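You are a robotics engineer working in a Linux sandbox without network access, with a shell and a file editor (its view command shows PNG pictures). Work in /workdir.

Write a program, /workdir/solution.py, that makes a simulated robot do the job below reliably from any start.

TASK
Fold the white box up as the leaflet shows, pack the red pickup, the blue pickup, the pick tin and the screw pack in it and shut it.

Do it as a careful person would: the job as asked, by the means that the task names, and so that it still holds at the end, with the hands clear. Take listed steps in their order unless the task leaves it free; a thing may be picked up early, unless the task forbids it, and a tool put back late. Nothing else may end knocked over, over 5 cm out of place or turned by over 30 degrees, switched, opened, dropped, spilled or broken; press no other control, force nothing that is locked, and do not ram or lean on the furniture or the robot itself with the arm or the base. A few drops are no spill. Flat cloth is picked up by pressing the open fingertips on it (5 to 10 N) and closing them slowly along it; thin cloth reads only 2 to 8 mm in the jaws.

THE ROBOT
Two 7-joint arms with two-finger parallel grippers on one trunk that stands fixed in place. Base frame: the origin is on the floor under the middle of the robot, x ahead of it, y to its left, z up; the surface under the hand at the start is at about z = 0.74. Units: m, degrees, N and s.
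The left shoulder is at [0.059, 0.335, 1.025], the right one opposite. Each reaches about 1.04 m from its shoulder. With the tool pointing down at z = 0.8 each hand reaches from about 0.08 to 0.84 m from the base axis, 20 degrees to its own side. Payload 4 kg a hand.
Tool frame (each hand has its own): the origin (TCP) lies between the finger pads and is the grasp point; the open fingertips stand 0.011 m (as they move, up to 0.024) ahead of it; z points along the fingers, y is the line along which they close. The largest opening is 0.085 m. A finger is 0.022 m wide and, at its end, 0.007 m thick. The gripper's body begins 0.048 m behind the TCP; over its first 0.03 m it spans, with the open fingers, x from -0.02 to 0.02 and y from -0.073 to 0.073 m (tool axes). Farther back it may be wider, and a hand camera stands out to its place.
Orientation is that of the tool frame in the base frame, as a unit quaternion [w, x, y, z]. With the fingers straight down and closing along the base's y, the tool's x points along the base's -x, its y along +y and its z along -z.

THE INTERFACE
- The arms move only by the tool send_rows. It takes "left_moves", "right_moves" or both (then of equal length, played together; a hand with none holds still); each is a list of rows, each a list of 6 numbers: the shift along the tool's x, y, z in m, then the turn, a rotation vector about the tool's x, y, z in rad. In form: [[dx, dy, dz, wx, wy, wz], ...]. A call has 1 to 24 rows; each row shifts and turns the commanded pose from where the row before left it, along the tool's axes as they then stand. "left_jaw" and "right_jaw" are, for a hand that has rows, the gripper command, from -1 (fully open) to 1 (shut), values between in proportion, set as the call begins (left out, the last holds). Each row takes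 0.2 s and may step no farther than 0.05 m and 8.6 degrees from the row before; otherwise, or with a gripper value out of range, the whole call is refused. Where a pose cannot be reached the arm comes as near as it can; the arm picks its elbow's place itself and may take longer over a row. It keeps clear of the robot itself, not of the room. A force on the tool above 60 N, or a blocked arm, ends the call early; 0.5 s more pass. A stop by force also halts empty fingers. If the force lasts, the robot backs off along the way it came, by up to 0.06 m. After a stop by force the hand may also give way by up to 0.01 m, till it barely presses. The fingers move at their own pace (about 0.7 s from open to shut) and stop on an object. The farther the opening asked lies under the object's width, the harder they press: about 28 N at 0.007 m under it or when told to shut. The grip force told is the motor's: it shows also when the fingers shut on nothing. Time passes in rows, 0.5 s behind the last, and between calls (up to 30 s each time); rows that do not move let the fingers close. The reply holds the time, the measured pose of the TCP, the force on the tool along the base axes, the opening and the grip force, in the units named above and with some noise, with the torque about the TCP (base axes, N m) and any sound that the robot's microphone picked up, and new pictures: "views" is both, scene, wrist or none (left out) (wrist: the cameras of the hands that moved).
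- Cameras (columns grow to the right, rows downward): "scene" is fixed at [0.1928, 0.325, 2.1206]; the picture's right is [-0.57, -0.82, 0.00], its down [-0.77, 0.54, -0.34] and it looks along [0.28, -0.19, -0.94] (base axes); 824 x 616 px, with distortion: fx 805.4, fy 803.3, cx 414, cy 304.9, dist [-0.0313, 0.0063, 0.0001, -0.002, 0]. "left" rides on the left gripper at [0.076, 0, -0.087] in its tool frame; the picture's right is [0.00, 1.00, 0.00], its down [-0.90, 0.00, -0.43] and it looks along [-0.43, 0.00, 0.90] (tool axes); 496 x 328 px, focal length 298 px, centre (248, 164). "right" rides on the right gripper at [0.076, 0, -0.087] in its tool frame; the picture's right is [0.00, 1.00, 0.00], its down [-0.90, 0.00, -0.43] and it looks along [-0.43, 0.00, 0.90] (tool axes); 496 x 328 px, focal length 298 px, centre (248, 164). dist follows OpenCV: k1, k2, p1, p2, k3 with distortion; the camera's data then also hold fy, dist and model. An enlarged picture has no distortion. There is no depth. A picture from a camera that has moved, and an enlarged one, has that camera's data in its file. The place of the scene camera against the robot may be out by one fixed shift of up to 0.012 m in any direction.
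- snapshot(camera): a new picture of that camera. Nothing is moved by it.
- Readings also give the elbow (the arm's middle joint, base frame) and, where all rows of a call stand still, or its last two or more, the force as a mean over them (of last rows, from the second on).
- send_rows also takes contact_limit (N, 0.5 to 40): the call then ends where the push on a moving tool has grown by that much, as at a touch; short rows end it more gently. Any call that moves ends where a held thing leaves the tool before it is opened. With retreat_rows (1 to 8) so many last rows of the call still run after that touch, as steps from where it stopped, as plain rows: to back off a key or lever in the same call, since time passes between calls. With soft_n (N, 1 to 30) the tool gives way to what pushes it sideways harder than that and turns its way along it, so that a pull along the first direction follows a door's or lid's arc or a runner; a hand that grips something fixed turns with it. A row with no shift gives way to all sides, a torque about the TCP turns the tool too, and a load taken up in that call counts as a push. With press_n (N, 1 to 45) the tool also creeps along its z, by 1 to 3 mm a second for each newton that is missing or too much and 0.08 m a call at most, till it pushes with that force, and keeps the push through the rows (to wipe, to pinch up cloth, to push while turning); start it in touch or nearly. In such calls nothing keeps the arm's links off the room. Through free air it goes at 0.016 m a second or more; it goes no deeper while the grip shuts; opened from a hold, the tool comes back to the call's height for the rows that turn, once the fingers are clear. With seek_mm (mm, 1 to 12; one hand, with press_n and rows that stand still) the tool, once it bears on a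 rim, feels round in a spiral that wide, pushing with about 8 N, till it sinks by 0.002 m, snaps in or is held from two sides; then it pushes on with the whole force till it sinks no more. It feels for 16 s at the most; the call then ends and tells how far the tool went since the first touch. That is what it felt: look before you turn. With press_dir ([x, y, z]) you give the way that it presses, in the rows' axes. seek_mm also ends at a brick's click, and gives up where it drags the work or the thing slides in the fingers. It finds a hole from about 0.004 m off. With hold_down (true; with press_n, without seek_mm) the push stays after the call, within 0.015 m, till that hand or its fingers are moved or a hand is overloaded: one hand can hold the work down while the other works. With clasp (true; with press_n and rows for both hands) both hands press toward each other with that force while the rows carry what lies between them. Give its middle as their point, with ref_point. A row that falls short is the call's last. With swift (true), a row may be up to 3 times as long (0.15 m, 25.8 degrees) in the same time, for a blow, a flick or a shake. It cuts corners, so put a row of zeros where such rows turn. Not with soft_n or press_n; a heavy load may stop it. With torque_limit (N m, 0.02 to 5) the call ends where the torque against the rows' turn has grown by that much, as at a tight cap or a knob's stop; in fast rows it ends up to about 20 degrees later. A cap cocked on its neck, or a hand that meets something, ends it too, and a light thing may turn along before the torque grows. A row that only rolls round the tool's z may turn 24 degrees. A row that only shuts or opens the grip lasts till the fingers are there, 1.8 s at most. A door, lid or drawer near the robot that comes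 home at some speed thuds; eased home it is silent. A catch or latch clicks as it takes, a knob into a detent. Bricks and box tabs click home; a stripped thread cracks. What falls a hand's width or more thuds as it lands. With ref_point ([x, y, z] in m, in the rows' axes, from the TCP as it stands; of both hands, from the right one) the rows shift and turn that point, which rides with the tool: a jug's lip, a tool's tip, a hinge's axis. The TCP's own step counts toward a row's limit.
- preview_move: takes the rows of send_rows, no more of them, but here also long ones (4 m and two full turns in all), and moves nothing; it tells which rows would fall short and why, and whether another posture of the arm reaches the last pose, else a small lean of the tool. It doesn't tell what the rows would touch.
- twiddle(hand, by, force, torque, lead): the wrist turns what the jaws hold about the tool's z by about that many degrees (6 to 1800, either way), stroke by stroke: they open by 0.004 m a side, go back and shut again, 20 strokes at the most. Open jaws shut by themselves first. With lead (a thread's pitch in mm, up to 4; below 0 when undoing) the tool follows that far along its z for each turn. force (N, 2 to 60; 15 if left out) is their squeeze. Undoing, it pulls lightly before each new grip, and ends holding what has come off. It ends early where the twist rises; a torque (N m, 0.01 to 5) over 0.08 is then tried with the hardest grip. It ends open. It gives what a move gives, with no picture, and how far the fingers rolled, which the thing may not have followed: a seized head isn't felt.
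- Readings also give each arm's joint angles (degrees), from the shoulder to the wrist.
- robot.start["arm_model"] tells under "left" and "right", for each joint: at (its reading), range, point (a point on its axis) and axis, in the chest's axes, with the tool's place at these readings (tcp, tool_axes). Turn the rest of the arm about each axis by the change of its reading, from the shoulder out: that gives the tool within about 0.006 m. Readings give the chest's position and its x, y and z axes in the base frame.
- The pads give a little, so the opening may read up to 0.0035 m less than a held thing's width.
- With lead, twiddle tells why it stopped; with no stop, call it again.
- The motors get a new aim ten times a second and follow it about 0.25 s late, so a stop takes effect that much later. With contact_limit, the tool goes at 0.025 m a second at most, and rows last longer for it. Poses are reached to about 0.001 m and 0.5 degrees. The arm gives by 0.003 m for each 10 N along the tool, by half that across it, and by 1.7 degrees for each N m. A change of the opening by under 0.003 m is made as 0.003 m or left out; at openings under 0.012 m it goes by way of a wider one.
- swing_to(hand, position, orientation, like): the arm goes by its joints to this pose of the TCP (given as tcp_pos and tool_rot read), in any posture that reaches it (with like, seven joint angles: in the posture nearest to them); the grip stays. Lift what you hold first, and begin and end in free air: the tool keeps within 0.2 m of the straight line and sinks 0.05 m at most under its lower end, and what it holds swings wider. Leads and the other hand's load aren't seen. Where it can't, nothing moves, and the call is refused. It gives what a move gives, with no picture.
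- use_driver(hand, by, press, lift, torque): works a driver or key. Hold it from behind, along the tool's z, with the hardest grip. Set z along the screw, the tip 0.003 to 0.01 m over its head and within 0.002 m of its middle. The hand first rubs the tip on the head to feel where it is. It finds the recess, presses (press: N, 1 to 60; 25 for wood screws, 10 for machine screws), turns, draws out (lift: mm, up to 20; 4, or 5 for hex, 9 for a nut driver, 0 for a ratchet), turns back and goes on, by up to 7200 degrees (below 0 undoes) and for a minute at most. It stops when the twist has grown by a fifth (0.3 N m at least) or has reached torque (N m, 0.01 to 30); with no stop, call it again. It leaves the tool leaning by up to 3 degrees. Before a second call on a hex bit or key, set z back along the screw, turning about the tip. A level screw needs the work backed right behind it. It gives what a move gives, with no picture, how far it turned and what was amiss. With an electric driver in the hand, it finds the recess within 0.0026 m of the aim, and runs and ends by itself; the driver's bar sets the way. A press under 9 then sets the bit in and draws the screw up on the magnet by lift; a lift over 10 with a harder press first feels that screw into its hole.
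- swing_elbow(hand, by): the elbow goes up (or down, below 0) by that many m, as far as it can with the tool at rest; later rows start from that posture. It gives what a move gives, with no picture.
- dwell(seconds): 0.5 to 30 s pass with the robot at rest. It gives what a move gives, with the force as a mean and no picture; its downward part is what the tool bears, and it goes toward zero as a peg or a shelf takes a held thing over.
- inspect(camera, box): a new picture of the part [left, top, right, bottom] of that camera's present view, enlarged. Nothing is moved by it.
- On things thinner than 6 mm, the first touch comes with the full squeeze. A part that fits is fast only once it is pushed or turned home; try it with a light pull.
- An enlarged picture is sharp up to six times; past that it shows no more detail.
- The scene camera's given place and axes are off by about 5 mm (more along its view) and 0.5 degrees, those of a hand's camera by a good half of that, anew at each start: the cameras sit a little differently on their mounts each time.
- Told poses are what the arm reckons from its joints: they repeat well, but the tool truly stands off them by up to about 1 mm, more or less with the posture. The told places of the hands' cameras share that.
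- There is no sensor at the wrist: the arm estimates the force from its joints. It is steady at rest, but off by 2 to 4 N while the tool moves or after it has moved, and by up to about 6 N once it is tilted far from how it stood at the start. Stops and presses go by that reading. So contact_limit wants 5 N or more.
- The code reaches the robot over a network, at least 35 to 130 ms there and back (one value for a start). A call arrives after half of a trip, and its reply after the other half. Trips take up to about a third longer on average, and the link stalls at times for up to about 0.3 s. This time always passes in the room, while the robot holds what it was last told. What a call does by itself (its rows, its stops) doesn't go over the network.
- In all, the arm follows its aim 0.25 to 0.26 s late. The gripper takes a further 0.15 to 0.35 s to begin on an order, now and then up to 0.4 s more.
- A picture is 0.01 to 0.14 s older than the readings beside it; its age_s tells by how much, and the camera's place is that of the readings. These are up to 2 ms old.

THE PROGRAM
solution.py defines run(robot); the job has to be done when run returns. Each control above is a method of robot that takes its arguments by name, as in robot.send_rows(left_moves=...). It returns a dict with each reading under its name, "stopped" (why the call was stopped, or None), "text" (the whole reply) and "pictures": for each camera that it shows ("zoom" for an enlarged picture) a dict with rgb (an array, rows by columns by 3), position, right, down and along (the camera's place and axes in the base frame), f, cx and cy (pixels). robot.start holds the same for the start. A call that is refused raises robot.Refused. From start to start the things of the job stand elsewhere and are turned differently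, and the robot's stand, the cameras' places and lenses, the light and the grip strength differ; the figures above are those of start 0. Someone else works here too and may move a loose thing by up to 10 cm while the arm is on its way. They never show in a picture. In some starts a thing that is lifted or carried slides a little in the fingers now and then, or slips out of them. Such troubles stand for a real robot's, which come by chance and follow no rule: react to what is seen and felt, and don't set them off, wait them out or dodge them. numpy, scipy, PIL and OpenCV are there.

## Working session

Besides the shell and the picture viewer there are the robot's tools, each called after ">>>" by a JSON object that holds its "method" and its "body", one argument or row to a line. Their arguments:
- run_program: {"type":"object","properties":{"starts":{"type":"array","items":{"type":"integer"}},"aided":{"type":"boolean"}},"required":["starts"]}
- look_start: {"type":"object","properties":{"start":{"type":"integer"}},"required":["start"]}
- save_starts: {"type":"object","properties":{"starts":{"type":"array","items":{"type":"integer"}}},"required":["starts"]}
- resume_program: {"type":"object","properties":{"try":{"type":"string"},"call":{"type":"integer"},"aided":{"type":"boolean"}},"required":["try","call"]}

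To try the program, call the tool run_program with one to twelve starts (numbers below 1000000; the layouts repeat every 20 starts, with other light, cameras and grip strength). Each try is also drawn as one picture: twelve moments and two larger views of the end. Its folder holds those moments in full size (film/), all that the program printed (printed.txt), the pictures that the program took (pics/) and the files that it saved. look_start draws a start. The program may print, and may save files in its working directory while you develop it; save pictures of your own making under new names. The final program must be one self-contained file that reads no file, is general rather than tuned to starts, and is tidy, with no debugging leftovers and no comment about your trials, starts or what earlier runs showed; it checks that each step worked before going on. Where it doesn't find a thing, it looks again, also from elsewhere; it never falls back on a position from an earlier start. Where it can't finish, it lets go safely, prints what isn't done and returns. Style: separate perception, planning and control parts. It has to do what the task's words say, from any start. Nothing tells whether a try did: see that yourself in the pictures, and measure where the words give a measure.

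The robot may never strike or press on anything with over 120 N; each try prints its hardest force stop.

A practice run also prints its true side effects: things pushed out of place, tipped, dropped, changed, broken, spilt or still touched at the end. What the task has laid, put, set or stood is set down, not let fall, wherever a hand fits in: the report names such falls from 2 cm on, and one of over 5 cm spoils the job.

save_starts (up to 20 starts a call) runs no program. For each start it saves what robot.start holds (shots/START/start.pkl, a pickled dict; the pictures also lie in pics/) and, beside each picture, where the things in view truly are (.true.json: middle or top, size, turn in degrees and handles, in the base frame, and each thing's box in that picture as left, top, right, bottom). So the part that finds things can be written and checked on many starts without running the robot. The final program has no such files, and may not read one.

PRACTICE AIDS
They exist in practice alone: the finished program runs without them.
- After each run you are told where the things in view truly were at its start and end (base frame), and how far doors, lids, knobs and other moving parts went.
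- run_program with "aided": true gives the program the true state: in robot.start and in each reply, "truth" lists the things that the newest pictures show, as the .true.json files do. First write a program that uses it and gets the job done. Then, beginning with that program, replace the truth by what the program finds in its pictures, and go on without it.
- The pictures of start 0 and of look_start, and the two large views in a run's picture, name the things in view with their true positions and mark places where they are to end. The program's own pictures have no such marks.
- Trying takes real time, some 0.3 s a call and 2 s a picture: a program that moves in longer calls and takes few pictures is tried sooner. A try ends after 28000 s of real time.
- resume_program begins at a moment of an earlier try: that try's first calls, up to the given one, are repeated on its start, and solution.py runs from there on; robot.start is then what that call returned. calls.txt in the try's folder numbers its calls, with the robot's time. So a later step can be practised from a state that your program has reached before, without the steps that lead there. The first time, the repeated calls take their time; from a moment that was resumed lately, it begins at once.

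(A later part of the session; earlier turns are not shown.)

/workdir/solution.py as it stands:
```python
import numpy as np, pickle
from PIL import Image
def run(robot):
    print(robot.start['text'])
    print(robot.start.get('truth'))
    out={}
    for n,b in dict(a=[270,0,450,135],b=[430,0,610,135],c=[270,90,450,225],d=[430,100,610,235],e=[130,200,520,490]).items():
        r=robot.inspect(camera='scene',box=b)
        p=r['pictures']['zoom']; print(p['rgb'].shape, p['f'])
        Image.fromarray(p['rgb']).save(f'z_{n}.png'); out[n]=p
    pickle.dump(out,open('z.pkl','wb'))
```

View /tmp/a.jpg

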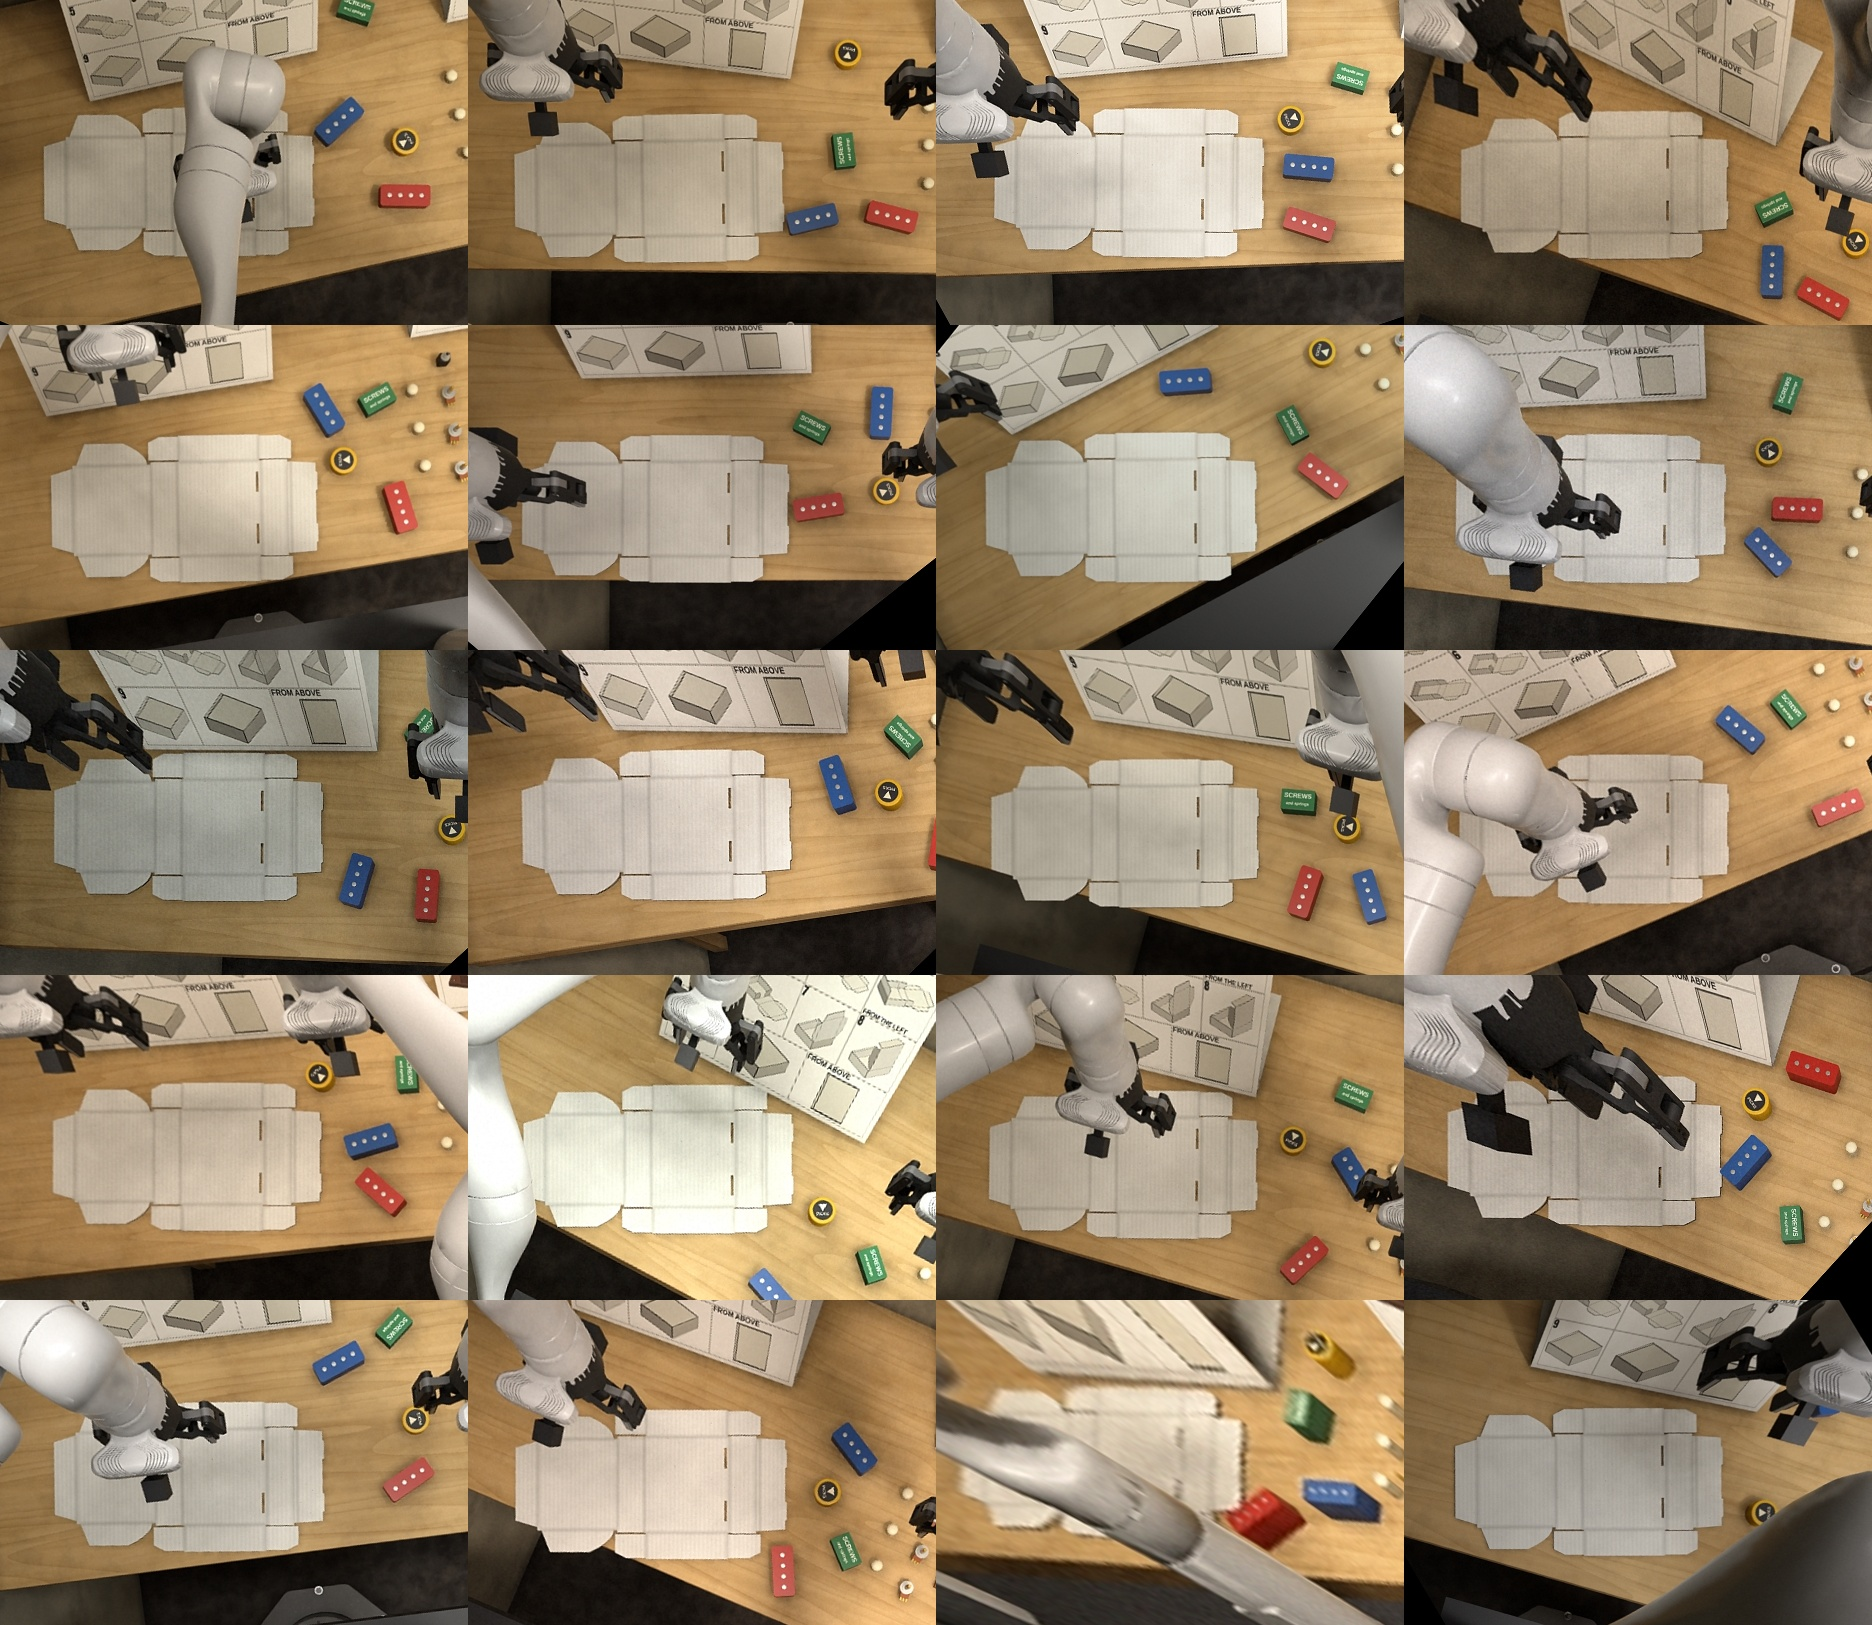

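```bash
cd /workdir
mkdir -p dev; cat > dev/lib.py <<'E'
import numpy as np, pickle, cv2
from scipy.spatial.transform import Rotation as Rot
np.set_printoptions(suppress=True, linewidth=200, precision=4)
def unit(v):
    v=np.asarray(v,float); return v/np.linalg.norm(v)
def T(R=np.eye(3),p=(0,0,0)):
    M=np.eye(4); M[:3,:3]=R; M[:3,3]=p; return M
def rot(axis,deg): return Rot.from_rotvec(unit(axis)*np.radians(deg)).as_matrix()
def rx(d): return rot((1,0,0),d)
def ry(d): return rot((0,1,0),d)
def rz(d): return rot((0,0,1),d)
DOWN=np.diag([-1.,1,-1])
def ori(spin=0,lean=0,toward=0):
    """spin: CCW from camera-toward-robot; lean: wrist leans by that to azimuth toward"""
    a=np.radians(toward)
    return rot((-np.sin(a),np.cos(a),0),lean)@rz(spin)@DOWN
def mpose(r,h):
    q=r[h+'_tool_rot']; return T(Rot.from_quat([q[1],q[2],q[3],q[0]]).as_matrix(),r[h+'_tcp_pos'])
def interp(A,B,t,tip=0.024):
    w=Rot.from_matrix(A[:3,:3].T@B[:3,:3]).as_rotvec()
    R=A[:3,:3]@Rot.from_rotvec(w*t).as_matrix()
    p=(A[:3,3]+A[:3,2]*tip)*(1-t)+(B[:3,3]+B[:3,2]*tip)*t
    return T(R,p-R[:,2]*tip)
def row(A,B):
    D=np.linalg.inv(A)@B
    return [float(x) for x in np.r_[D[:3,3],Rot.from_matrix(D[:3,:3]).as_rotvec()]]
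class Bot:
    def __init__(s,robot):
        s.r=robot; s.last=robot.start; s.cmd={h:mpose(s.last,h) for h in('left','right')}; s.truth={}; s.n=0; s.note(robot.start); s.box=np.eye(4); s.verbose=True
    def note(s,r):
        if 'left_tcp_pos' in r: s.last=r
        for t in r.get('truth') or []: s.truth[t['name']]=t
        s.fresh=[t['name'] for t in r.get('truth') or []]
        return r
    def true_box(s):
        b=s.truth['white box']; s.box=T(rz(b['yaw']),[b['centre'][0],b['centre'][1],0.740])
    def at(s,p,R,tip=0.024,off=(0,0)):
        """tool pose with the tip point (tool x,y offsets mm) at p (mm, box frame)"""
        return s.box@T(R,np.array(p)/1000-R@np.array([off[0]/1000,off[1]/1000,tip]))
    def tip(s,h,cmd=False,tip=0.024):
        M=np.linalg.inv(s.box)@(s.cmd[h] if cmd else mpose(s.last,h)); return (M[:3,3]+M[:3,2]*tip)*1000
    def force(s,h): return s.box[:3,:3].T@np.array(s.last[h+'_wrist_force'])
    def log(s,tag,hs=('left','right')):
        f=lambda v:'['+' '.join(f'{x:.1f}' for x in v)+']'
        print(s.n,tag,' | '.join(f"{h[0]} {f(s.tip(h))} e{f(s.tip(h)-s.tip(h,True))} F{f(s.force(h))} w{s.last[h+'_width']*1000:.1f}" for h in hs), s.last['stopped'] or '', s.last.get('sound') or '')
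    def go(s,left=None,right=None,step=0.04,turn=8,tag='',lj=None,rj=None,**kw):
        W={h:(w if isinstance(w,list) else [w]) for h,w in(('left',left),('right',right)) if w is not None}
        n=max(len(w) for w in W.values())
        for w in W.values(): w+= [w[-1]]*(n-len(w))
        P={h:[s.cmd[h]] for h in W}
        for i in range(n):
            k=1
            for h in W:
                d=row(P[h][-1],W[h][i]); k=max(k,int(np.ceil(np.linalg.norm(d[:3])/step-1e-6)),int(np.ceil(np.degrees(np.linalg.norm(d[3:]))/turn-1e-6)))
            for h in W:
                A=P[h][-1]; P[h]+=[interp(A,W[h][i],(j+1)/k) for j in range(k)]
        N=len(next(iter(P.values())))-1
        for a in range(0,N,24):
            b=min(N,a+24); args=dict(kw)
            for h in W: args[h+'_moves']=[row(P[h][i],P[h][i+1]) for i in range(a,b)]
            if lj is not None: args['left_jaw']=lj
            if rj is not None: args['right_jaw']=rj
            r=s.note(s.r.send_rows(**args)); s.n+=1
            for h in W: s.cmd[h]=P[h][b]
            if r['stopped'] or 'press_n' in kw:
                if s.verbose: s.log(tag,list(W))
                for h in W: s.cmd[h]=mpose(r,h)
                return r
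        if s.verbose: s.log(tag,list(W))
        return r
    def angles(s):
        print('   ',{n[10:]:s.truth[n]['now'] for n in s.fresh if 'now' in s.truth[n]}, [(s.truth[n]['centre'],s.truth[n]['yaw'],s.truth[n]['tilt']) for n in s.fresh if n=='white box'])
    def look(s,name=None,cam='scene',half=0.22,c=(0,0,0)):
        if cam=='scene':
            p=s.r.start['pictures'].get('scene') if hasattr(s,'scene')==False else s.scene
            if p is None: p=s.r.snapshot(camera='scene')['pictures']['scene']; s.n+=1
            s.scene=p
            d=(s.box@np.r_[np.array(c)/1000,1])[:3]-p['position']; z=d@p['along']; u=p['cx']+p['f']*(d@p['right'])/z; v=p['cy']+p['f']*(d@p['down'])/z; k=p['f']*half/z
            r=s.r.inspect(camera='scene',box=[int(max(0,u-k)),int(max(0,v-k*.75)),int(min(823,u+k)),int(min(615,v+k*.75))]); pic=r['pictures']['zoom']
        else:
            r=s.r.snapshot(camera=cam); pic=r['pictures'][cam]
        s.note(r); s.n+=1
        if name: cv2.imwrite(f'v_{s.n:03d}_{name}.jpg',pic['rgb'][...,::-1])
        s.angles(); return pic
E
cat > mk <<'E'
#!/bin/bash
cd /workdir; cat dev/lib.py "$@" > solution.py; python3 -m py_compile solution.py
E
chmod +x mk
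cat > tools/sheet.py <<'E'
import sys,glob,cv2,numpy as np,os
# sheet.py [run-prefix|last] pattern cols width
d=sorted(glob.glob('/workdir/runs/*'),key=lambda s:int(os.path.basename(s).split('_')[0]))[-1] if sys.argv[1]=='last' else glob.glob('/workdir/runs/'+sys.argv[1]+'_*')[0]
pat=sys.argv[2] if len(sys.argv)>2 else 'v_*'; cols=int(sys.argv[3]) if len(sys.argv)>3 else 3; w=int(sys.argv[4]) if len(sys.argv)>4 else 500
fs=sorted(sum([glob.glob(d+'/'+p) for p in pat.split(',')],[])); fs=[f for f in fs if f[-3:] in('jpg','png')]
h=w*3//4; o=np.zeros((h*((len(fs)+cols-1)//cols),w*cols,3),np.uint8)
for i,f in enumerate(fs):
    m=cv2.imread(f); k=min(w/m.shape[1],h/m.shape[0]); m=cv2.resize(m,None,fx=k,fy=k,interpolation=cv2.INTER_AREA)[:h,:w]
    cv2.putText(m,os.path.basename(f)[:-4],(4,16),0,.55,(0,255,255),2); o[h*(i//cols):h*(i//cols)+m.shape[0],w*(i%cols):w*(i%cols)+m.shape[1]]=m
cv2.imwrite('/tmp/a.jpg',o,[1,88]); print(d,len(fs))
E
cat > dev/e1.py <<'E'
def run(robot):
    b=Bot(robot); b.true_box()
    RL=ori(0,35,90); RR=ori(0,20,-90)
    b.go(left=b.at((0,20,150),RL),right=b.at((-145,-30,150),RR),lj=1,rj=1,tag='over')
    print(b.last['text'])
    b.go(left=b.at((0,20,15),RL),right=b.at((-145,-30,15),RR),tag='near')
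    b.go(left=b.at((0,20,-5),RL),contact_limit=6,step=0.002,tag='touchL')
    print(b.last['text'])
    b.go(left=b.cmd['left'],press_n=15,hold_down=True,press_dir=list(RL.T@[0,0,-1]),tag='press')
    print(b.last['text'])
    b.go(right=b.at((-145,-30,-5),RR),contact_limit=6,step=0.002,tag='touchR')
    b.log('both')
    z=b.tip('right')[2]
    b.go(right=b.at((-145,-30,z+0.7),RR),tag='up')
    b.look('a')
E
./mk dev/e1.py
```

```text
(no output)
```

>>> {"method": "run_program", "body": {
  "starts": [2],
  "aided": true
}}

```text
start 2: the program ran to its end; ended at 12 s after 7 calls; force stops 0; side effects: order box is still touched; picture: runs/003_start2/film.png
truly, at the start (base frame, m): white box middle [0.504, 0.146, 0.741], turned -2.0 degrees; red pickup middle [0.416, -0.113, 0.75], turned 70.0 degrees; white box inside top [0.504, 0.147, 0.743], turned -2.0 degrees; blue pickup middle [0.518, -0.115, 0.75], turned 83.0 degrees; pick tin middle [0.604, -0.086, 0.749], turned -160.0 degrees; screw pack middle [0.676, -0.196, 0.749], turned 71.0 degrees; cream dome knob middle [0.51, -0.275, 0.749], turned 90.0 degrees; white box back wall middle [0.508, 0.246, 0.741], turned to -0.0 degrees (shut 90.0, open 0.0); control pot middle [0.489, -0.341, 0.756], turned -82.0 degrees; cream dome knob middle [0.58, -0.275, 0.749], turned 90.0 degrees; white box left back ear middle [0.397, 0.25, 0.741], turned to 0.0 degrees (shut 90.0, open 0.0); control pot middle [0.559, -0.338, 0.756], turned -102.0 degrees; white box lid middle [0.512, 0.342, 0.741], turned to 0.0 degrees (shut 90.0, open 0.0); white box left lid wing middle [0.412, 0.349, 0.741], turned to 0.0 degrees (shut 90.0, open 0.0); white box left side middle [0.393, 0.15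, 0.741], turned to 0.0 degrees (shut 90.0, open 0.0); white box right back ear middle [0.618, 0.241, 0.741], turned to 0.0 degrees (shut 90.0, open 0.0)
truly, at the end (base frame, m): white box middle [0.504, 0.146, 0.741], turned -2.0 degrees; red pickup middle [0.416, -0.113, 0.75], turned 70.0 degrees; white box inside top [0.504, 0.147, 0.743], turned -2.0 degrees; blue pickup middle [0.518, -0.115, 0.75], turned 83.0 degrees; pick tin middle [0.604, -0.086, 0.749], turned -160.0 degrees; screw pack middle [0.676, -0.196, 0.749], turned 71.0 degrees; white box left side middle [0.393, 0.15, 0.741], turned to -0.0 degrees (shut 90.0, open 0.0); white box back wall middle [0.508, 0.246, 0.741], turned to 0.0 degrees (shut 90.0, open 0.0); white box left front ear middle [0.389, 0.048, 0.742], turned to 0.0 degrees (shut 90.0, open 0.0); white box right side middle [0.614, 0.141, 0.741], turned to 0.0 degrees (shut 90.0, open 0.0); white box right back ear middle [0.618, 0.241, 0.741], turned to 0.0 degrees (shut 90.0, open 0.0); white box left back ear middle [0.397, 0.25, 0.742], turned to 0.0 degrees (shut 90.0, open 0.0); white box front wall middle [0.499, 0.045, 0.741], turned to -0.0 degrees (shut 90.0, open 0.0); white box lid middle [0.512, 0.342, 0.741], turned to -0.0 degrees (shut 90.0, open 0.0); white box wall top middle [0.498, 0.017, 0.742], turned to -0.0 degrees (shut 90.0, open 0.0); white box right front ear middle [0.61, 0.039, 0.742], turned to -0.0 degrees (shut 90.0, open 0.0)
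truly, parts that move: white box back wall turns from 90 (shut) to 0 (open) degrees: -0 at the start, -0 to -0 on the way, 0 at the end; white box left back ear turns from 90 (shut) to 0 (open) degrees: 0 at the start, 0 to 0 on the way, 0 at the end; white box lid turns from 90 (shut) to 0 (open) degrees: 0 at the start, 0 to 0 on the way, -0 at the end; white box left lid wing turns from 90 (shut) to 0 (open) degrees: 0 at the start, 0 to 0 on the way, 0 at the end; white box left side turns from 90 (shut) to 0 (open) degrees: 0 at the start, 0 to 0 on the way, -0 at the end; white box right back ear turns from 90 (shut) to 0 (open) degrees: 0 at the start, 0 to 0 on the way, 0 at the end; white box left front ear turns from 90 (shut) to 0 (open) degrees: -0 at the start, -0 to -0 on the way, 0 at the end; white box right side turns from 90 (shut) to 0 (open) degrees: 0 at the start, 0 to 0 on the way, 0 at the end
, -0.04, 0.12]
left_width: 0.0
left_finger_force: 21.1
left_joint angles: [-37.6, 67.3, -57.9, 104.2, 31.7, 32.9, 157.7]
left_elbow: [0.361, 0.572, 1.1919]
right_tcp_pos: [0.3589, 0.1117, 0.778]
right_tool_rot: [0.002, 0.017, 0.985, 0.174]
right_wrist_force: [-1.0, -0.9, -0.9]
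right_ft_torque: [0.26, 0.13, -0.12]
right_width: 0.0
right_finger_force: 20.4
right_joint angles: [21.4, 51.5, -43.1, 105.1, 52.7, 24.5, 83.8]
right_elbow: [0.3668, -0.217, 1.2899]
left joints allow a turn about the tool's z of: [50.0, -360.0]
chest position: [-0.0001, -0.0, 1.0249]
chest axes: [[1.0, 0.0, 0.0], [0.0, 1.0, 0.0], [0.0, 0.0, 1.0]]
stopped in row 8 (left hand): the force on the tool changed by as much as was asked; the commanded pose now lies on the row's line, as far along as the tool got
4 press l [-0.1 20.4 4.5] e[0.2 0.1 -0.9] F[-2.4 -1.1 9.7] w0.0  
time_s: 8.0
left_tcp_pos: [0.5051, 0.1802, 0.7641]
left_tool_rot: [-0.005, 0.017, 0.953, -0.302]
left_wrist_force: [-2.4, -1.0, 9.7]
left_still pressing with: 15
left_ft_torque: [0.24, -0.08, 0.19]
left_width: 0.0
left_finger_force: 21.0
left_joint angles: [-37.6, 67.5, -57.9, 104.3, 31.8, 32.8, 157.8]
left_elbow: [0.361, 0.573, 1.1909]
right_tcp_pos: [0.3588, 0.1117, 0.778]
right_tool_rot: [0.002, 0.017, 0.985, 0.174]
right_wrist_force: [-1.0, -0.9, -0.7]
right_ft_torque: [0.26, 0.13, -0.12]
right_width: 0.0
right_finger_force: 20.1
right_joint angles: [21.4, 51.5, -43.1, 105.1, 52.7, 24.5, 83.8]
right_elbow: [0.3668, -0.217, 1.2899]
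left joints allow a turn about the tool's z of: [50.0, -360.0]
chest position: [-0.0003, -0.0, 1.0249]
chest axes: [[1.0, 0.0, 0.0002], [0.0, 1.0, 0.0], [-0.0002, 0.0, 1.0]]
5 touchR r [-144.6 -31.1 4.3] e[0.4 -1.1 9.3] F[-0.1 -0.6 -0.2] w0.0 stopped in row 9 (right hand): the force on the tool changed by as much as was asked; the commanded pose now lies on the row's line, as far along as the tool got 
5 both l [-0.1 20.5 4.0] e[-0.0 0.1 -0.5] F[-3.1 -0.3 14.6] w0.0 | r [-144.6 -31.1 4.3] e[0.0 0.0 0.0] F[-0.1 -0.6 -0.2] w0.0 stopped in row 9 (right hand): the force on the tool changed by as much as was asked; the commanded pose now lies on the row's line, as far along as the tool got 
6 up r [-145.9 -29.5 4.5] e[-0.9 0.5 -0.5] F[-0.1 -1.1 -1.3] w0.0  
    {'left side': -0.0, 'back wall': 0.0, 'left front ear': 0.0, 'right side': 0.0, 'right back ear': 0.0, 'left back ear': 0.0, 'front wall': -0.0, 'lid': -0.0, 'wall top': -0.0, 'right front ear': -0.0} [([0.504, 0.146, 0.741], -2.0, 0)]
```

```bash
cd /workdir; grep -E "^[0-9]+ " runs/003_start2/printed.txt; cat runs/003_start2/calls.txt | cut -c1-200
```

```text
1 over l [0.3 20.0 150.1] e[0.3 -0.0 0.1] F[-0.1 -0.6 2.5] w0.0 | r [-144.5 -30.5 150.0] e[0.5 -0.5 -0.0] F[-0.5 -0.1 -0.6] w0.0  
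2 near l [-0.1 19.8 15.1] e[-0.1 -0.2 0.1] F[0.1 0.8 2.1] w0.0 | r [-144.1 -31.1 15.2] e[0.9 -1.1 0.2] F[-0.9 -0.9 -0.9] w0.0  
3 touchL l [-0.3 20.3 5.4] e[-0.3 0.3 10.4] F[0.3 -0.4 3.3] w0.0 stopped in row 8 (left hand): the force on the tool changed by as much as was asked; the commanded pose now lies on the row's line, as far along as the tool got 
4 press l [-0.1 20.4 4.5] e[0.2 0.1 -0.9] F[-2.4 -1.1 9.7] w0.0  
5 touchR r [-144.6 -31.1 4.3] e[0.4 -1.1 9.3] F[-0.1 -0.6 -0.2] w0.0 stopped in row 9 (right hand): the force on the tool changed by as much as was asked; the commanded pose now lies on the row's line, as far along as the tool got 
5 both l [-0.1 20.5 4.0] e[-0.0 0.1 -0.5] F[-3.1 -0.3 14.6] w0.0 | r [-144.6 -31.1 4.3] e[0.0 0.0 0.0] F[-0.1 -0.6 -0.2] w0.0 stopped in row 9 (right hand): the force on the tool changed by as much as was asked; the commanded pose now lies on the row's line, as far along as the tool got 
6 up r [-145.9 -29.5 4.5] e[-0.9 0.5 -0.5] F[-0.1 -1.1 -1.3] w0.0  
1 3.5 s send_rows
2 5.0 s send_rows
3 7.2 s send_rows
4 8.0 s send_rows
5 10.3 s send_rows
6 11.8 s send_rows
7 11.9 s inspect
```

View /workdir/runs/003_start2/film.png

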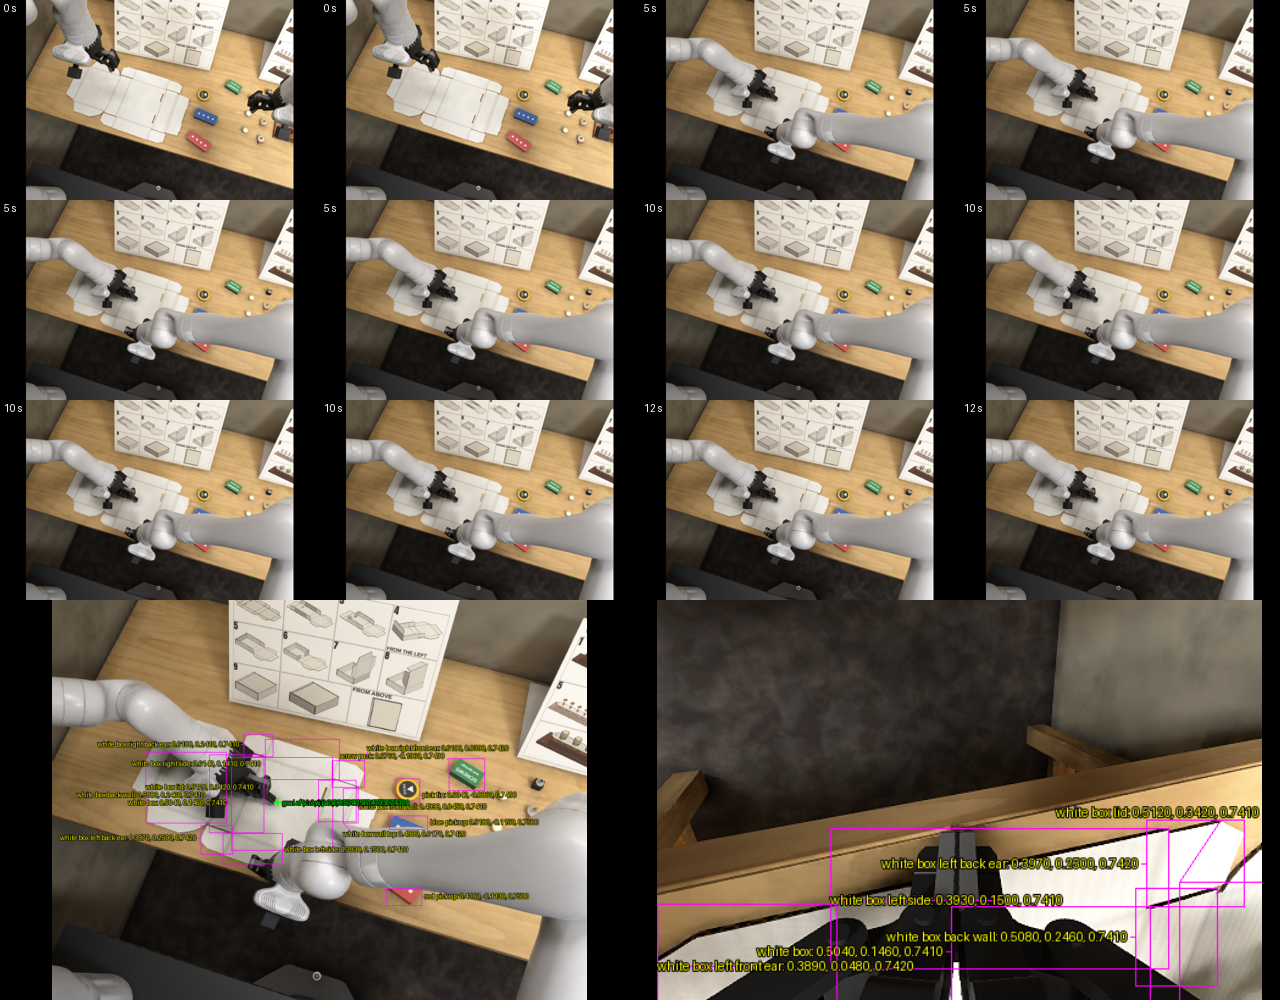

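```bash
cd /workdir; python3 - <<'E'
s=open('dev/lib.py').read()
s=s.replace("""                if s.verbose: s.log(tag,list(W))
                for h in W: s.cmd[h]=mpose(r,h)
                return r
""","""                import re
                m=re.search(r'row (\\d+)',r['stopped'] or '')
                for h in W:
                    M=mpose(r,h)
                    if m and 'press_n' not in kw:
                        i=a+int(m.group(1))-1; A,B=P[h][i],P[h][i+1]; d=B[:3,3]-A[:3,3]
                        s.cmd[h]=interp(A,B,(M[:3,3]-A[:3,3])@d/(d@d) if d@d>1e-10 else 0)
                    else: s.cmd[h][:3,3]=M[:3,3]
                if s.verbose: s.log(tag,list(W))
                return r
""")
s=s.replace("s.last['stopped'] or '', s.last.get('sound') or '')","(s.last['stopped'] or '')[:70], *[l for l in s.last['text'].split('\\n') if re.search('sound|heard|click|thud',l)], *[f\"{n}={s.truth['white box '+n]['now']:.0f}\" for n in s.watch if 'white box '+n in s.fresh])")
s=s.replace("s.verbose=True","s.verbose=True; s.watch=[]").replace("import numpy as np,","import re, numpy as np,").replace("                import re\n","")
open('dev/lib.py','w').write(s)
E
cat > dev/e1.py <<'E'
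def run(robot):
    b=Bot(robot); b.true_box(); b.watch=['left side','left front ear']
    RL=ori(0,35,90); RR=ori(0,15,-90)
    b.go(left=b.at((0,20,150),RL),right=b.at((-151,-10,150),RR),lj=1,rj=1,tag='over')
    b.go(left=b.at((0,20,15),RL),right=b.at((-151,-10,15),RR),tag='near')
    b.go(left=b.at((0,20,-5),RL),contact_limit=6,step=0.002,tag='touchL')
    b.go(left=b.cmd['left'],press_n=20,hold_down=True,press_dir=list(RL.T@[0,0,-1]),tag='press')
    b.go(right=b.at((-151,-10,-5),RR),contact_limit=6,step=0.002,tag='touchR')
    z=b.tip('right')[2]+0.5
    b.go(right=b.at((-151,-10,z),RR),tag='up')
    b.go(right=b.at((-140,-10,z),RR),contact_limit=5,step=0.001,tag='edge')
    x=b.tip('right',True)[0]
    b.go(right=b.at((x+0.7,-10,z),RR),tag='in')
    for a in (5,10,20,30):
        b.go(right=b.at((x+0.7+49*(1-np.cos(np.radians(a))),-10,z+49*np.sin(np.radians(a))),RR),step=0.002,tag=f'a{a}')
    b.look('a')
    b.log('both')
E
./mk dev/e1.py
```

```text
(no output)
```

>>> {"method": "run_program", "body": {
  "starts": [2],
  "aided": true
}}

```text
start 2: the program ran to its end; ended at 21 s after 13 calls; force stops 0; side effects: order box is still touched; picture: runs/004_start2/film.png
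truly, at the start (base frame, m): white box middle [0.504, 0.146, 0.741], turned -2.0 degrees; red pickup middle [0.416, -0.113, 0.75], turned 70.0 degrees; white box inside top [0.504, 0.147, 0.743], turned -2.0 degrees; blue pickup middle [0.518, -0.115, 0.75], turned 83.0 degrees; pick tin middle [0.604, -0.086, 0.749], turned -160.0 degrees; screw pack middle [0.676, -0.196, 0.749], turned 71.0 degrees; cream dome knob middle [0.51, -0.275, 0.749], turned 90.0 degrees; white box back wall middle [0.508, 0.246, 0.741], turned to -0.0 degrees (shut 90.0, open 0.0); control pot middle [0.489, -0.341, 0.756], turned -82.0 degrees; cream dome knob middle [0.58, -0.275, 0.749], turned 90.0 degrees; white box left back ear middle [0.397, 0.25, 0.741], turned to 0.0 degrees (shut 90.0, open 0.0); control pot middle [0.559, -0.338, 0.756], turned -102.0 degrees; white box lid middle [0.512, 0.342, 0.741], turned to 0.0 degrees (shut 90.0, open 0.0); white box left lid wing middle [0.412, 0.349, 0.741], turned to 0.0 degrees (shut 90.0, open 0.0); white box left side middle [0.393, 0.15, 0.741], turned to 0.0 degrees (shut 90.0, open 0.0); white box right back ear middle [0.618, 0.241, 0.741], turned to 0.0 degrees (shut 90.0, open 0.0)
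truly, at the end (base frame, m): white box middle [0.504, 0.145, 0.741], turned -2.0 degrees; red pickup middle [0.416, -0.113, 0.75], turned 70.0 degrees; white box inside top [0.504, 0.147, 0.743], turned -2.0 degrees; blue pickup middle [0.518, -0.115, 0.75], turned 83.0 degrees; pick tin middle [0.604, -0.086, 0.749], turned -160.0 degrees; screw pack middle [0.676, -0.196, 0.749], turned 71.0 degrees; white box left side middle [0.393, 0.15, 0.742], turned to 0.9 degrees (shut 90.0, open 0.0); white box back wall middle [0.508, 0.246, 0.741], turned to 0.0 degrees (shut 90.0, open 0.0); white box left front ear middle [0.389, 0.048, 0.742], turned to 0.0 degrees (shut 90.0, open 0.0); white box right side middle [0.614, 0.141, 0.741], turned to 0.0 degrees (shut 90.0, open 0.0); white box left back ear middle [0.398, 0.25, 0.742], turned to 0.0 degrees (shut 90.0, open 0.0); white box right back ear middle [0.619, 0.241, 0.741], turned to 0.0 degrees (shut 90.0, open 0.0); white box front wall middle [0.5, 0.045, 0.742], turned to -0.0 degrees (shut 90.0, open 0.0); white box lid middle [0.512, 0.342, 0.742], turned to -0.0 degrees (shut 90.0, open 0.0); white box wall top middle [0.498, 0.017, 0.742], turned to -0.0 degrees (shut 90.0, open 0.0); white box right front ear middle [0.61, 0.038, 0.742], turned to 0.0 degrees (shut 90.0, open 0.0)
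truly, parts that move: white box back wall turns from 90 (shut) to 0 (open) degrees: -0 at the start, -0 to -0 on the way, 0 at the end; white box left back ear turns from 90 (shut) to 0 (open) degrees: 0 at the start, 0 to 0 on the way, 0 at the end; white box lid turns from 90 (shut) to 0 (open) degrees: 0 at the start, 0 to 0 on the way, -0 at the end; white box left lid wing turns from 90 (shut) to 0 (open) degrees: 0 at the start, 0 to 0 on the way, 0 at the end; white box left side turns from 90 (shut) to 0 (open) degrees: 0 at the start, 0 to 2.3 on the way, 0.9 at the end; white box right back ear turns from 90 (shut) to 0 (open) degrees: 0 at the start, 0 to 0 on the way, 0 at the end; white box left front ear turns from 90 (shut) to 0 (open) degrees: -0 at the start, -0 to -0 on the way, 0 at the end; white box right side turns from 90 (shut) to 0 (open) degrees: 0 at the start, 0 to 0 on the way, 0 at the end
1 over l [0.0 19.6 150.5] e[0.0 -0.4 0.5] F[0.9 -0.8 1.4] w0.0 | r [-150.2 -11.0 149.5] e[0.8 -1.0 -0.5] F[-0.5 0.2 -0.8] w0.0  left side=0 left front ear=-0
2 near l [-0.1 19.8 14.6] e[-0.1 -0.2 -0.4] F[0.4 0.3 3.4] w0.0 | r [-150.4 -10.7 15.3] e[0.6 -0.7 0.3] F[-0.5 -0.9 -1.5] w0.0  left side=0 left front ear=-0
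3 touchL l [-0.1 20.4 5.2] e[-0.1 0.4 0.0] F[-0.4 0.1 4.7] w0.0 stopped in row 9 (left hand): the force on the tool changed by as much left side=0 left front ear=0
4 press l [-0.1 20.4 4.3] e[0.1 -0.1 0.0] F[-2.9 -1.3 13.2] w0.0  left side=0 left front ear=-0
5 touchR r [-150.7 -11.1 1.1] e[0.3 -1.1 -0.0] F[0.2 -0.6 -0.3] w0.0 stopped in row 9 (right hand): the force on the tool changed by as muc left side=0 left front ear=-0
6 up r [-151.3 -10.3 1.5] e[-0.3 -0.3 -0.1] F[0.3 -1.0 -0.3] w0.0  left side=0 left front ear=-0
7 edge r [-145.5 -10.4 1.2] e[-0.1 -0.4 -0.4] F[0.5 -0.3 0.8] w0.0 stopped in row 9 (right hand): the force on the tool changed by as muc left side=0 left front ear=0
8 in r [-145.4 -10.3 1.4] e[-0.7 -0.3 -0.2] F[-1.1 -0.9 0.8] w0.0  left side=0 left front ear=0
9 a5 r [-145.1 -10.0 5.6] e[-0.6 -0.0 -0.3] F[-2.1 0.7 -1.3] w0.0  left side=2 left front ear=0
10 a10 r [-143.3 -9.6 10.0] e[0.7 0.4 -0.1] F[-0.1 -1.0 -1.5] w0.0  left side=1 left front ear=0
11 a20 r [-141.5 -9.8 18.3] e[0.3 0.2 -0.1] F[0.7 -1.4 -0.8] w0.0  left side=1 left front ear=0
12 a30 r [-137.8 -10.2 26.2] e[0.4 -0.2 0.1] F[1.0 -0.9 -0.9] w0.0  left side=1 left front ear=0
    {'left side': 0.9, 'back wall': 0.0, 'left front ear': 0.0, 'right side': 0.0, 'left back ear': 0.0, 'right back ear': 0.0, 'front wall': -0.0, 'lid': -0.0, 'wall top': -0.0, 'right front ear': 0.0} [([0.504, 0.145, 0.741], -2.0, 0)]
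13 both l [0.3 20.2 4.3] e[0.4 -0.3 0.1] F[-3.3 -0.8 19.2] w0.0 | r [-137.8 -10.2 26.2] e[0.4 -0.2 0.1] F[1.0 -0.9 -0.9] w0.0  left side=1 left front ear=0
```

```bash
cd /workdir; cat > dev/e1.py <<'E'
def run(robot):
    b=Bot(robot); b.true_box(); b.watch=['left side','left front ear']
    RL=ori(0,35,90); RR=ori(0,15,-90)
    b.cmd['right'][:3,:3]=b.box[:3,:3]@RR
    x,y,z=b.tip('right')
    for d in (1,2,3):
        b.go(right=b.at((x+d,-10,z),RR),tag='in')
    x+=3
    for a in (3,6,10,20,30):
        b.go(right=b.at((x+49*(1-np.cos(np.radians(a))),-10,z+49*np.sin(np.radians(a))),RR),step=0.002,tag=f'a{a}')
    b.look('a')
    b.log('both')
E
./mk dev/e1.py
```

```text
(no output)
```

>>> {"method": "resume_program", "body": {
  "try": "004_start2",
  "call": 7,
  "aided": true
}}

```text
start 2: the program ran to its end; ended at 23 s after 10 calls; force stops 0; side effects: order box is still touched; picture: runs/005_start2/film.png
truly, at the start (base frame, m): white box middle [0.504, 0.146, 0.741], turned -2.0 degrees; red pickup middle [0.416, -0.113, 0.75], turned 70.0 degrees; white box inside top [0.504, 0.147, 0.743], turned -2.0 degrees; blue pickup middle [0.518, -0.115, 0.75], turned 83.0 degrees; pick tin middle [0.604, -0.086, 0.749], turned -160.0 degrees; screw pack middle [0.676, -0.196, 0.749], turned 71.0 degrees; cream dome knob middle [0.51, -0.275, 0.749], turned 90.0 degrees; white box back wall middle [0.508, 0.246, 0.741], turned to -0.0 degrees (shut 90.0, open 0.0); control pot middle [0.489, -0.341, 0.756], turned -82.0 degrees; cream dome knob middle [0.58, -0.275, 0.749], turned 90.0 degrees; white box left back ear middle [0.397, 0.25, 0.741], turned to 0.0 degrees (shut 90.0, open 0.0); control pot middle [0.559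, -0.338, 0.756], turned -102.0 degrees; white box lid middle [0.512, 0.342, 0.741], turned to 0.0 degrees (shut 90.0, open 0.0); white box left lid wing middle [0.412, 0.349, 0.741], turned to 0.0 degrees (shut 90.0, open 0.0); white box left side middle [0.393, 0.15, 0.741], turned to 0.0 degrees (shut 90.0, open 0.0); white box right back ear middle [0.618, 0.241, 0.741], turned to 0.0 degrees (shut 90.0, open 0.0)
truly, at the end (base frame, m): white box middle [0.504, 0.145, 0.741], turned -2.0 degrees; red pickup middle [0.416, -0.113, 0.75], turned 70.0 degrees; white box inside top [0.504, 0.147, 0.743], turned -2.0 degrees; blue pickup middle [0.518, -0.115, 0.75], turned 83.0 degrees; pick tin middle [0.604, -0.086, 0.749], turned -160.0 degrees; screw pack middle [0.676, -0.196, 0.749], turned 71.0 degrees; white box left side middle [0.394, 0.15, 0.742], turned to 0.9 degrees (shut 90.0, open 0.0); white box back wall middle [0.508, 0.246, 0.741], turned to 0.0 degrees (shut 90.0, open 0.0); white box left front ear middle [0.389, 0.048, 0.742], turned to 0.0 degrees (shut 90.0, open 0.0); white box right side middle [0.615, 0.141, 0.741], turned to 0.0 degrees (shut 90.0, open 0.0); white box left back ear middle [0.398, 0.25, 0.742], turned to 0.0 degrees (shut 90.0, open 0.0); white box right back ear middle [0.619, 0.241, 0.742], turned to 0.0 degrees (shut 90.0, open 0.0); white box front wall middle [0.5, 0.045, 0.742], turned to 0.0 degrees (shut 90.0, open 0.0); white box lid middle [0.512, 0.342, 0.742], turned to -0.0 degrees (shut 90.0, open 0.0); white box wall top middle [0.499, 0.017, 0.742], turned to -0.0 degrees (shut 90.0, open 0.0); white box right front ear middle [0.61, 0.038, 0.742], turned to 0.0 degrees (shut 90.0, open 0.0)
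truly, parts that move: white box back wall turns from 90 (shut) to 0 (open) degrees: -0 at the start, -0 to -0 on the way, 0 at the end; white box left back ear turns from 90 (shut) to 0 (open) degrees: 0 at the start, 0 to 0 on the way, 0 at the end; white box lid turns from 90 (shut) to 0 (open) degrees: 0 at the start, 0 to 0 on the way, -0 at the end; white box left lid wing turns from 90 (shut) to 0 (open) degrees: 0 at the start, 0 to 0 on the way, 0 at the end; white box left side turns from 90 (shut) to 0 (open) degrees: 0 at the start, 0 to 4.4 on the way, 0.9 at the end; white box right back ear turns from 90 (shut) to 0 (open) degrees: 0 at the start, 0 to 0 on the way, 0 at the end; white box left front ear turns from 90 (shut) to 0 (open) degrees: -0 at the start, -0 to -0 on the way, 0 at the end; white box right side turns from 90 (shut) to 0 (open) degrees: 0 at the start, 0 to 0 on the way, 0 at the end
1 in r [-145.2 -10.1 1.3] e[-0.9 -0.1 0.2] F[-1.1 -0.9 0.8] w0.0  left side=0 left front ear=0
2 in r [-145.2 -10.0 1.2] e[-1.9 0.0 0.1] F[-2.8 -0.5 0.7] w0.0  left side=0 left front ear=0
3 in r [-145.1 -10.0 1.2] e[-2.9 0.0 0.1] F[-4.1 -1.5 1.3] w0.0  left side=0 left front ear=0
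4 a3 r [-145.1 -10.2 2.5] e[-2.9 -0.2 -1.2] F[-3.4 -0.8 -0.6] w0.0  left side=2 left front ear=0
5 a6 r [-145.0 -10.1 5.2] e[-3.0 -0.1 -1.0] F[-2.7 -1.4 -0.7] w0.0  left side=4 left front ear=0
6 a10 r [-141.3 -9.8 9.8] e[0.2 0.2 0.2] F[0.7 -1.1 -0.6] w0.0  left side=1 left front ear=0
7 a20 r [-139.4 -10.2 18.2] e[-0.1 -0.2 0.3] F[0.9 -1.2 -1.1] w0.0  left side=1 left front ear=0
8 a30 r [-136.6 -10.1 25.4] e[-0.9 -0.1 -0.2] F[1.8 -0.4 -1.1] w0.0  left side=1 left front ear=0
    {'left side': 0.9, 'back wall': 0.0, 'left front ear': 0.0, 'right side': 0.0, 'left back ear': 0.0, 'right back ear': 0.0, 'front wall': 0.0, 'lid': -0.0, 'wall top': -0.0, 'right front ear': 0.0} [([0.504, 0.145, 0.741], -2.0, 0)]
10 both l [0.8 20.3 4.4] e[0.5 -0.1 0.0] F[-2.9 -0.9 19.0] w0.0 | r [-136.6 -10.1 25.4] e[-0.9 -0.1 -0.2] F[1.8 -0.4 -1.1] w0.0  left side=1 left front ear=0
```

```bash
cd /workdir; cat > dev/e1.py <<'E'
def run(robot):
    b=Bot(robot); b.true_box(); b.watch=['left side']
    RL=ori(0,35,90); RR=ori(0,15,-90)
    b.cmd['right'][:3,:3]=b.box[:3,:3]@RR
    x,y,z=b.tip('right')
    b.go(right=b.at((x,-10,z-0.5),RR),tag='dn')
    for d in (4,7):
        b.go(right=b.at((x+d,-10,z-.5),RR),tag='in')
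    x+=7
    for a in (3,6,10,15,20,30,45):
        b.go(right=b.at((x+49*(1-np.cos(np.radians(a))),-10,z+49*np.sin(np.radians(a))),RR),step=0.002,tag=f'a{a}')
    b.look('a')
    b.log('both')
E
./mk dev/e1.py
```

```text
(no output)
```

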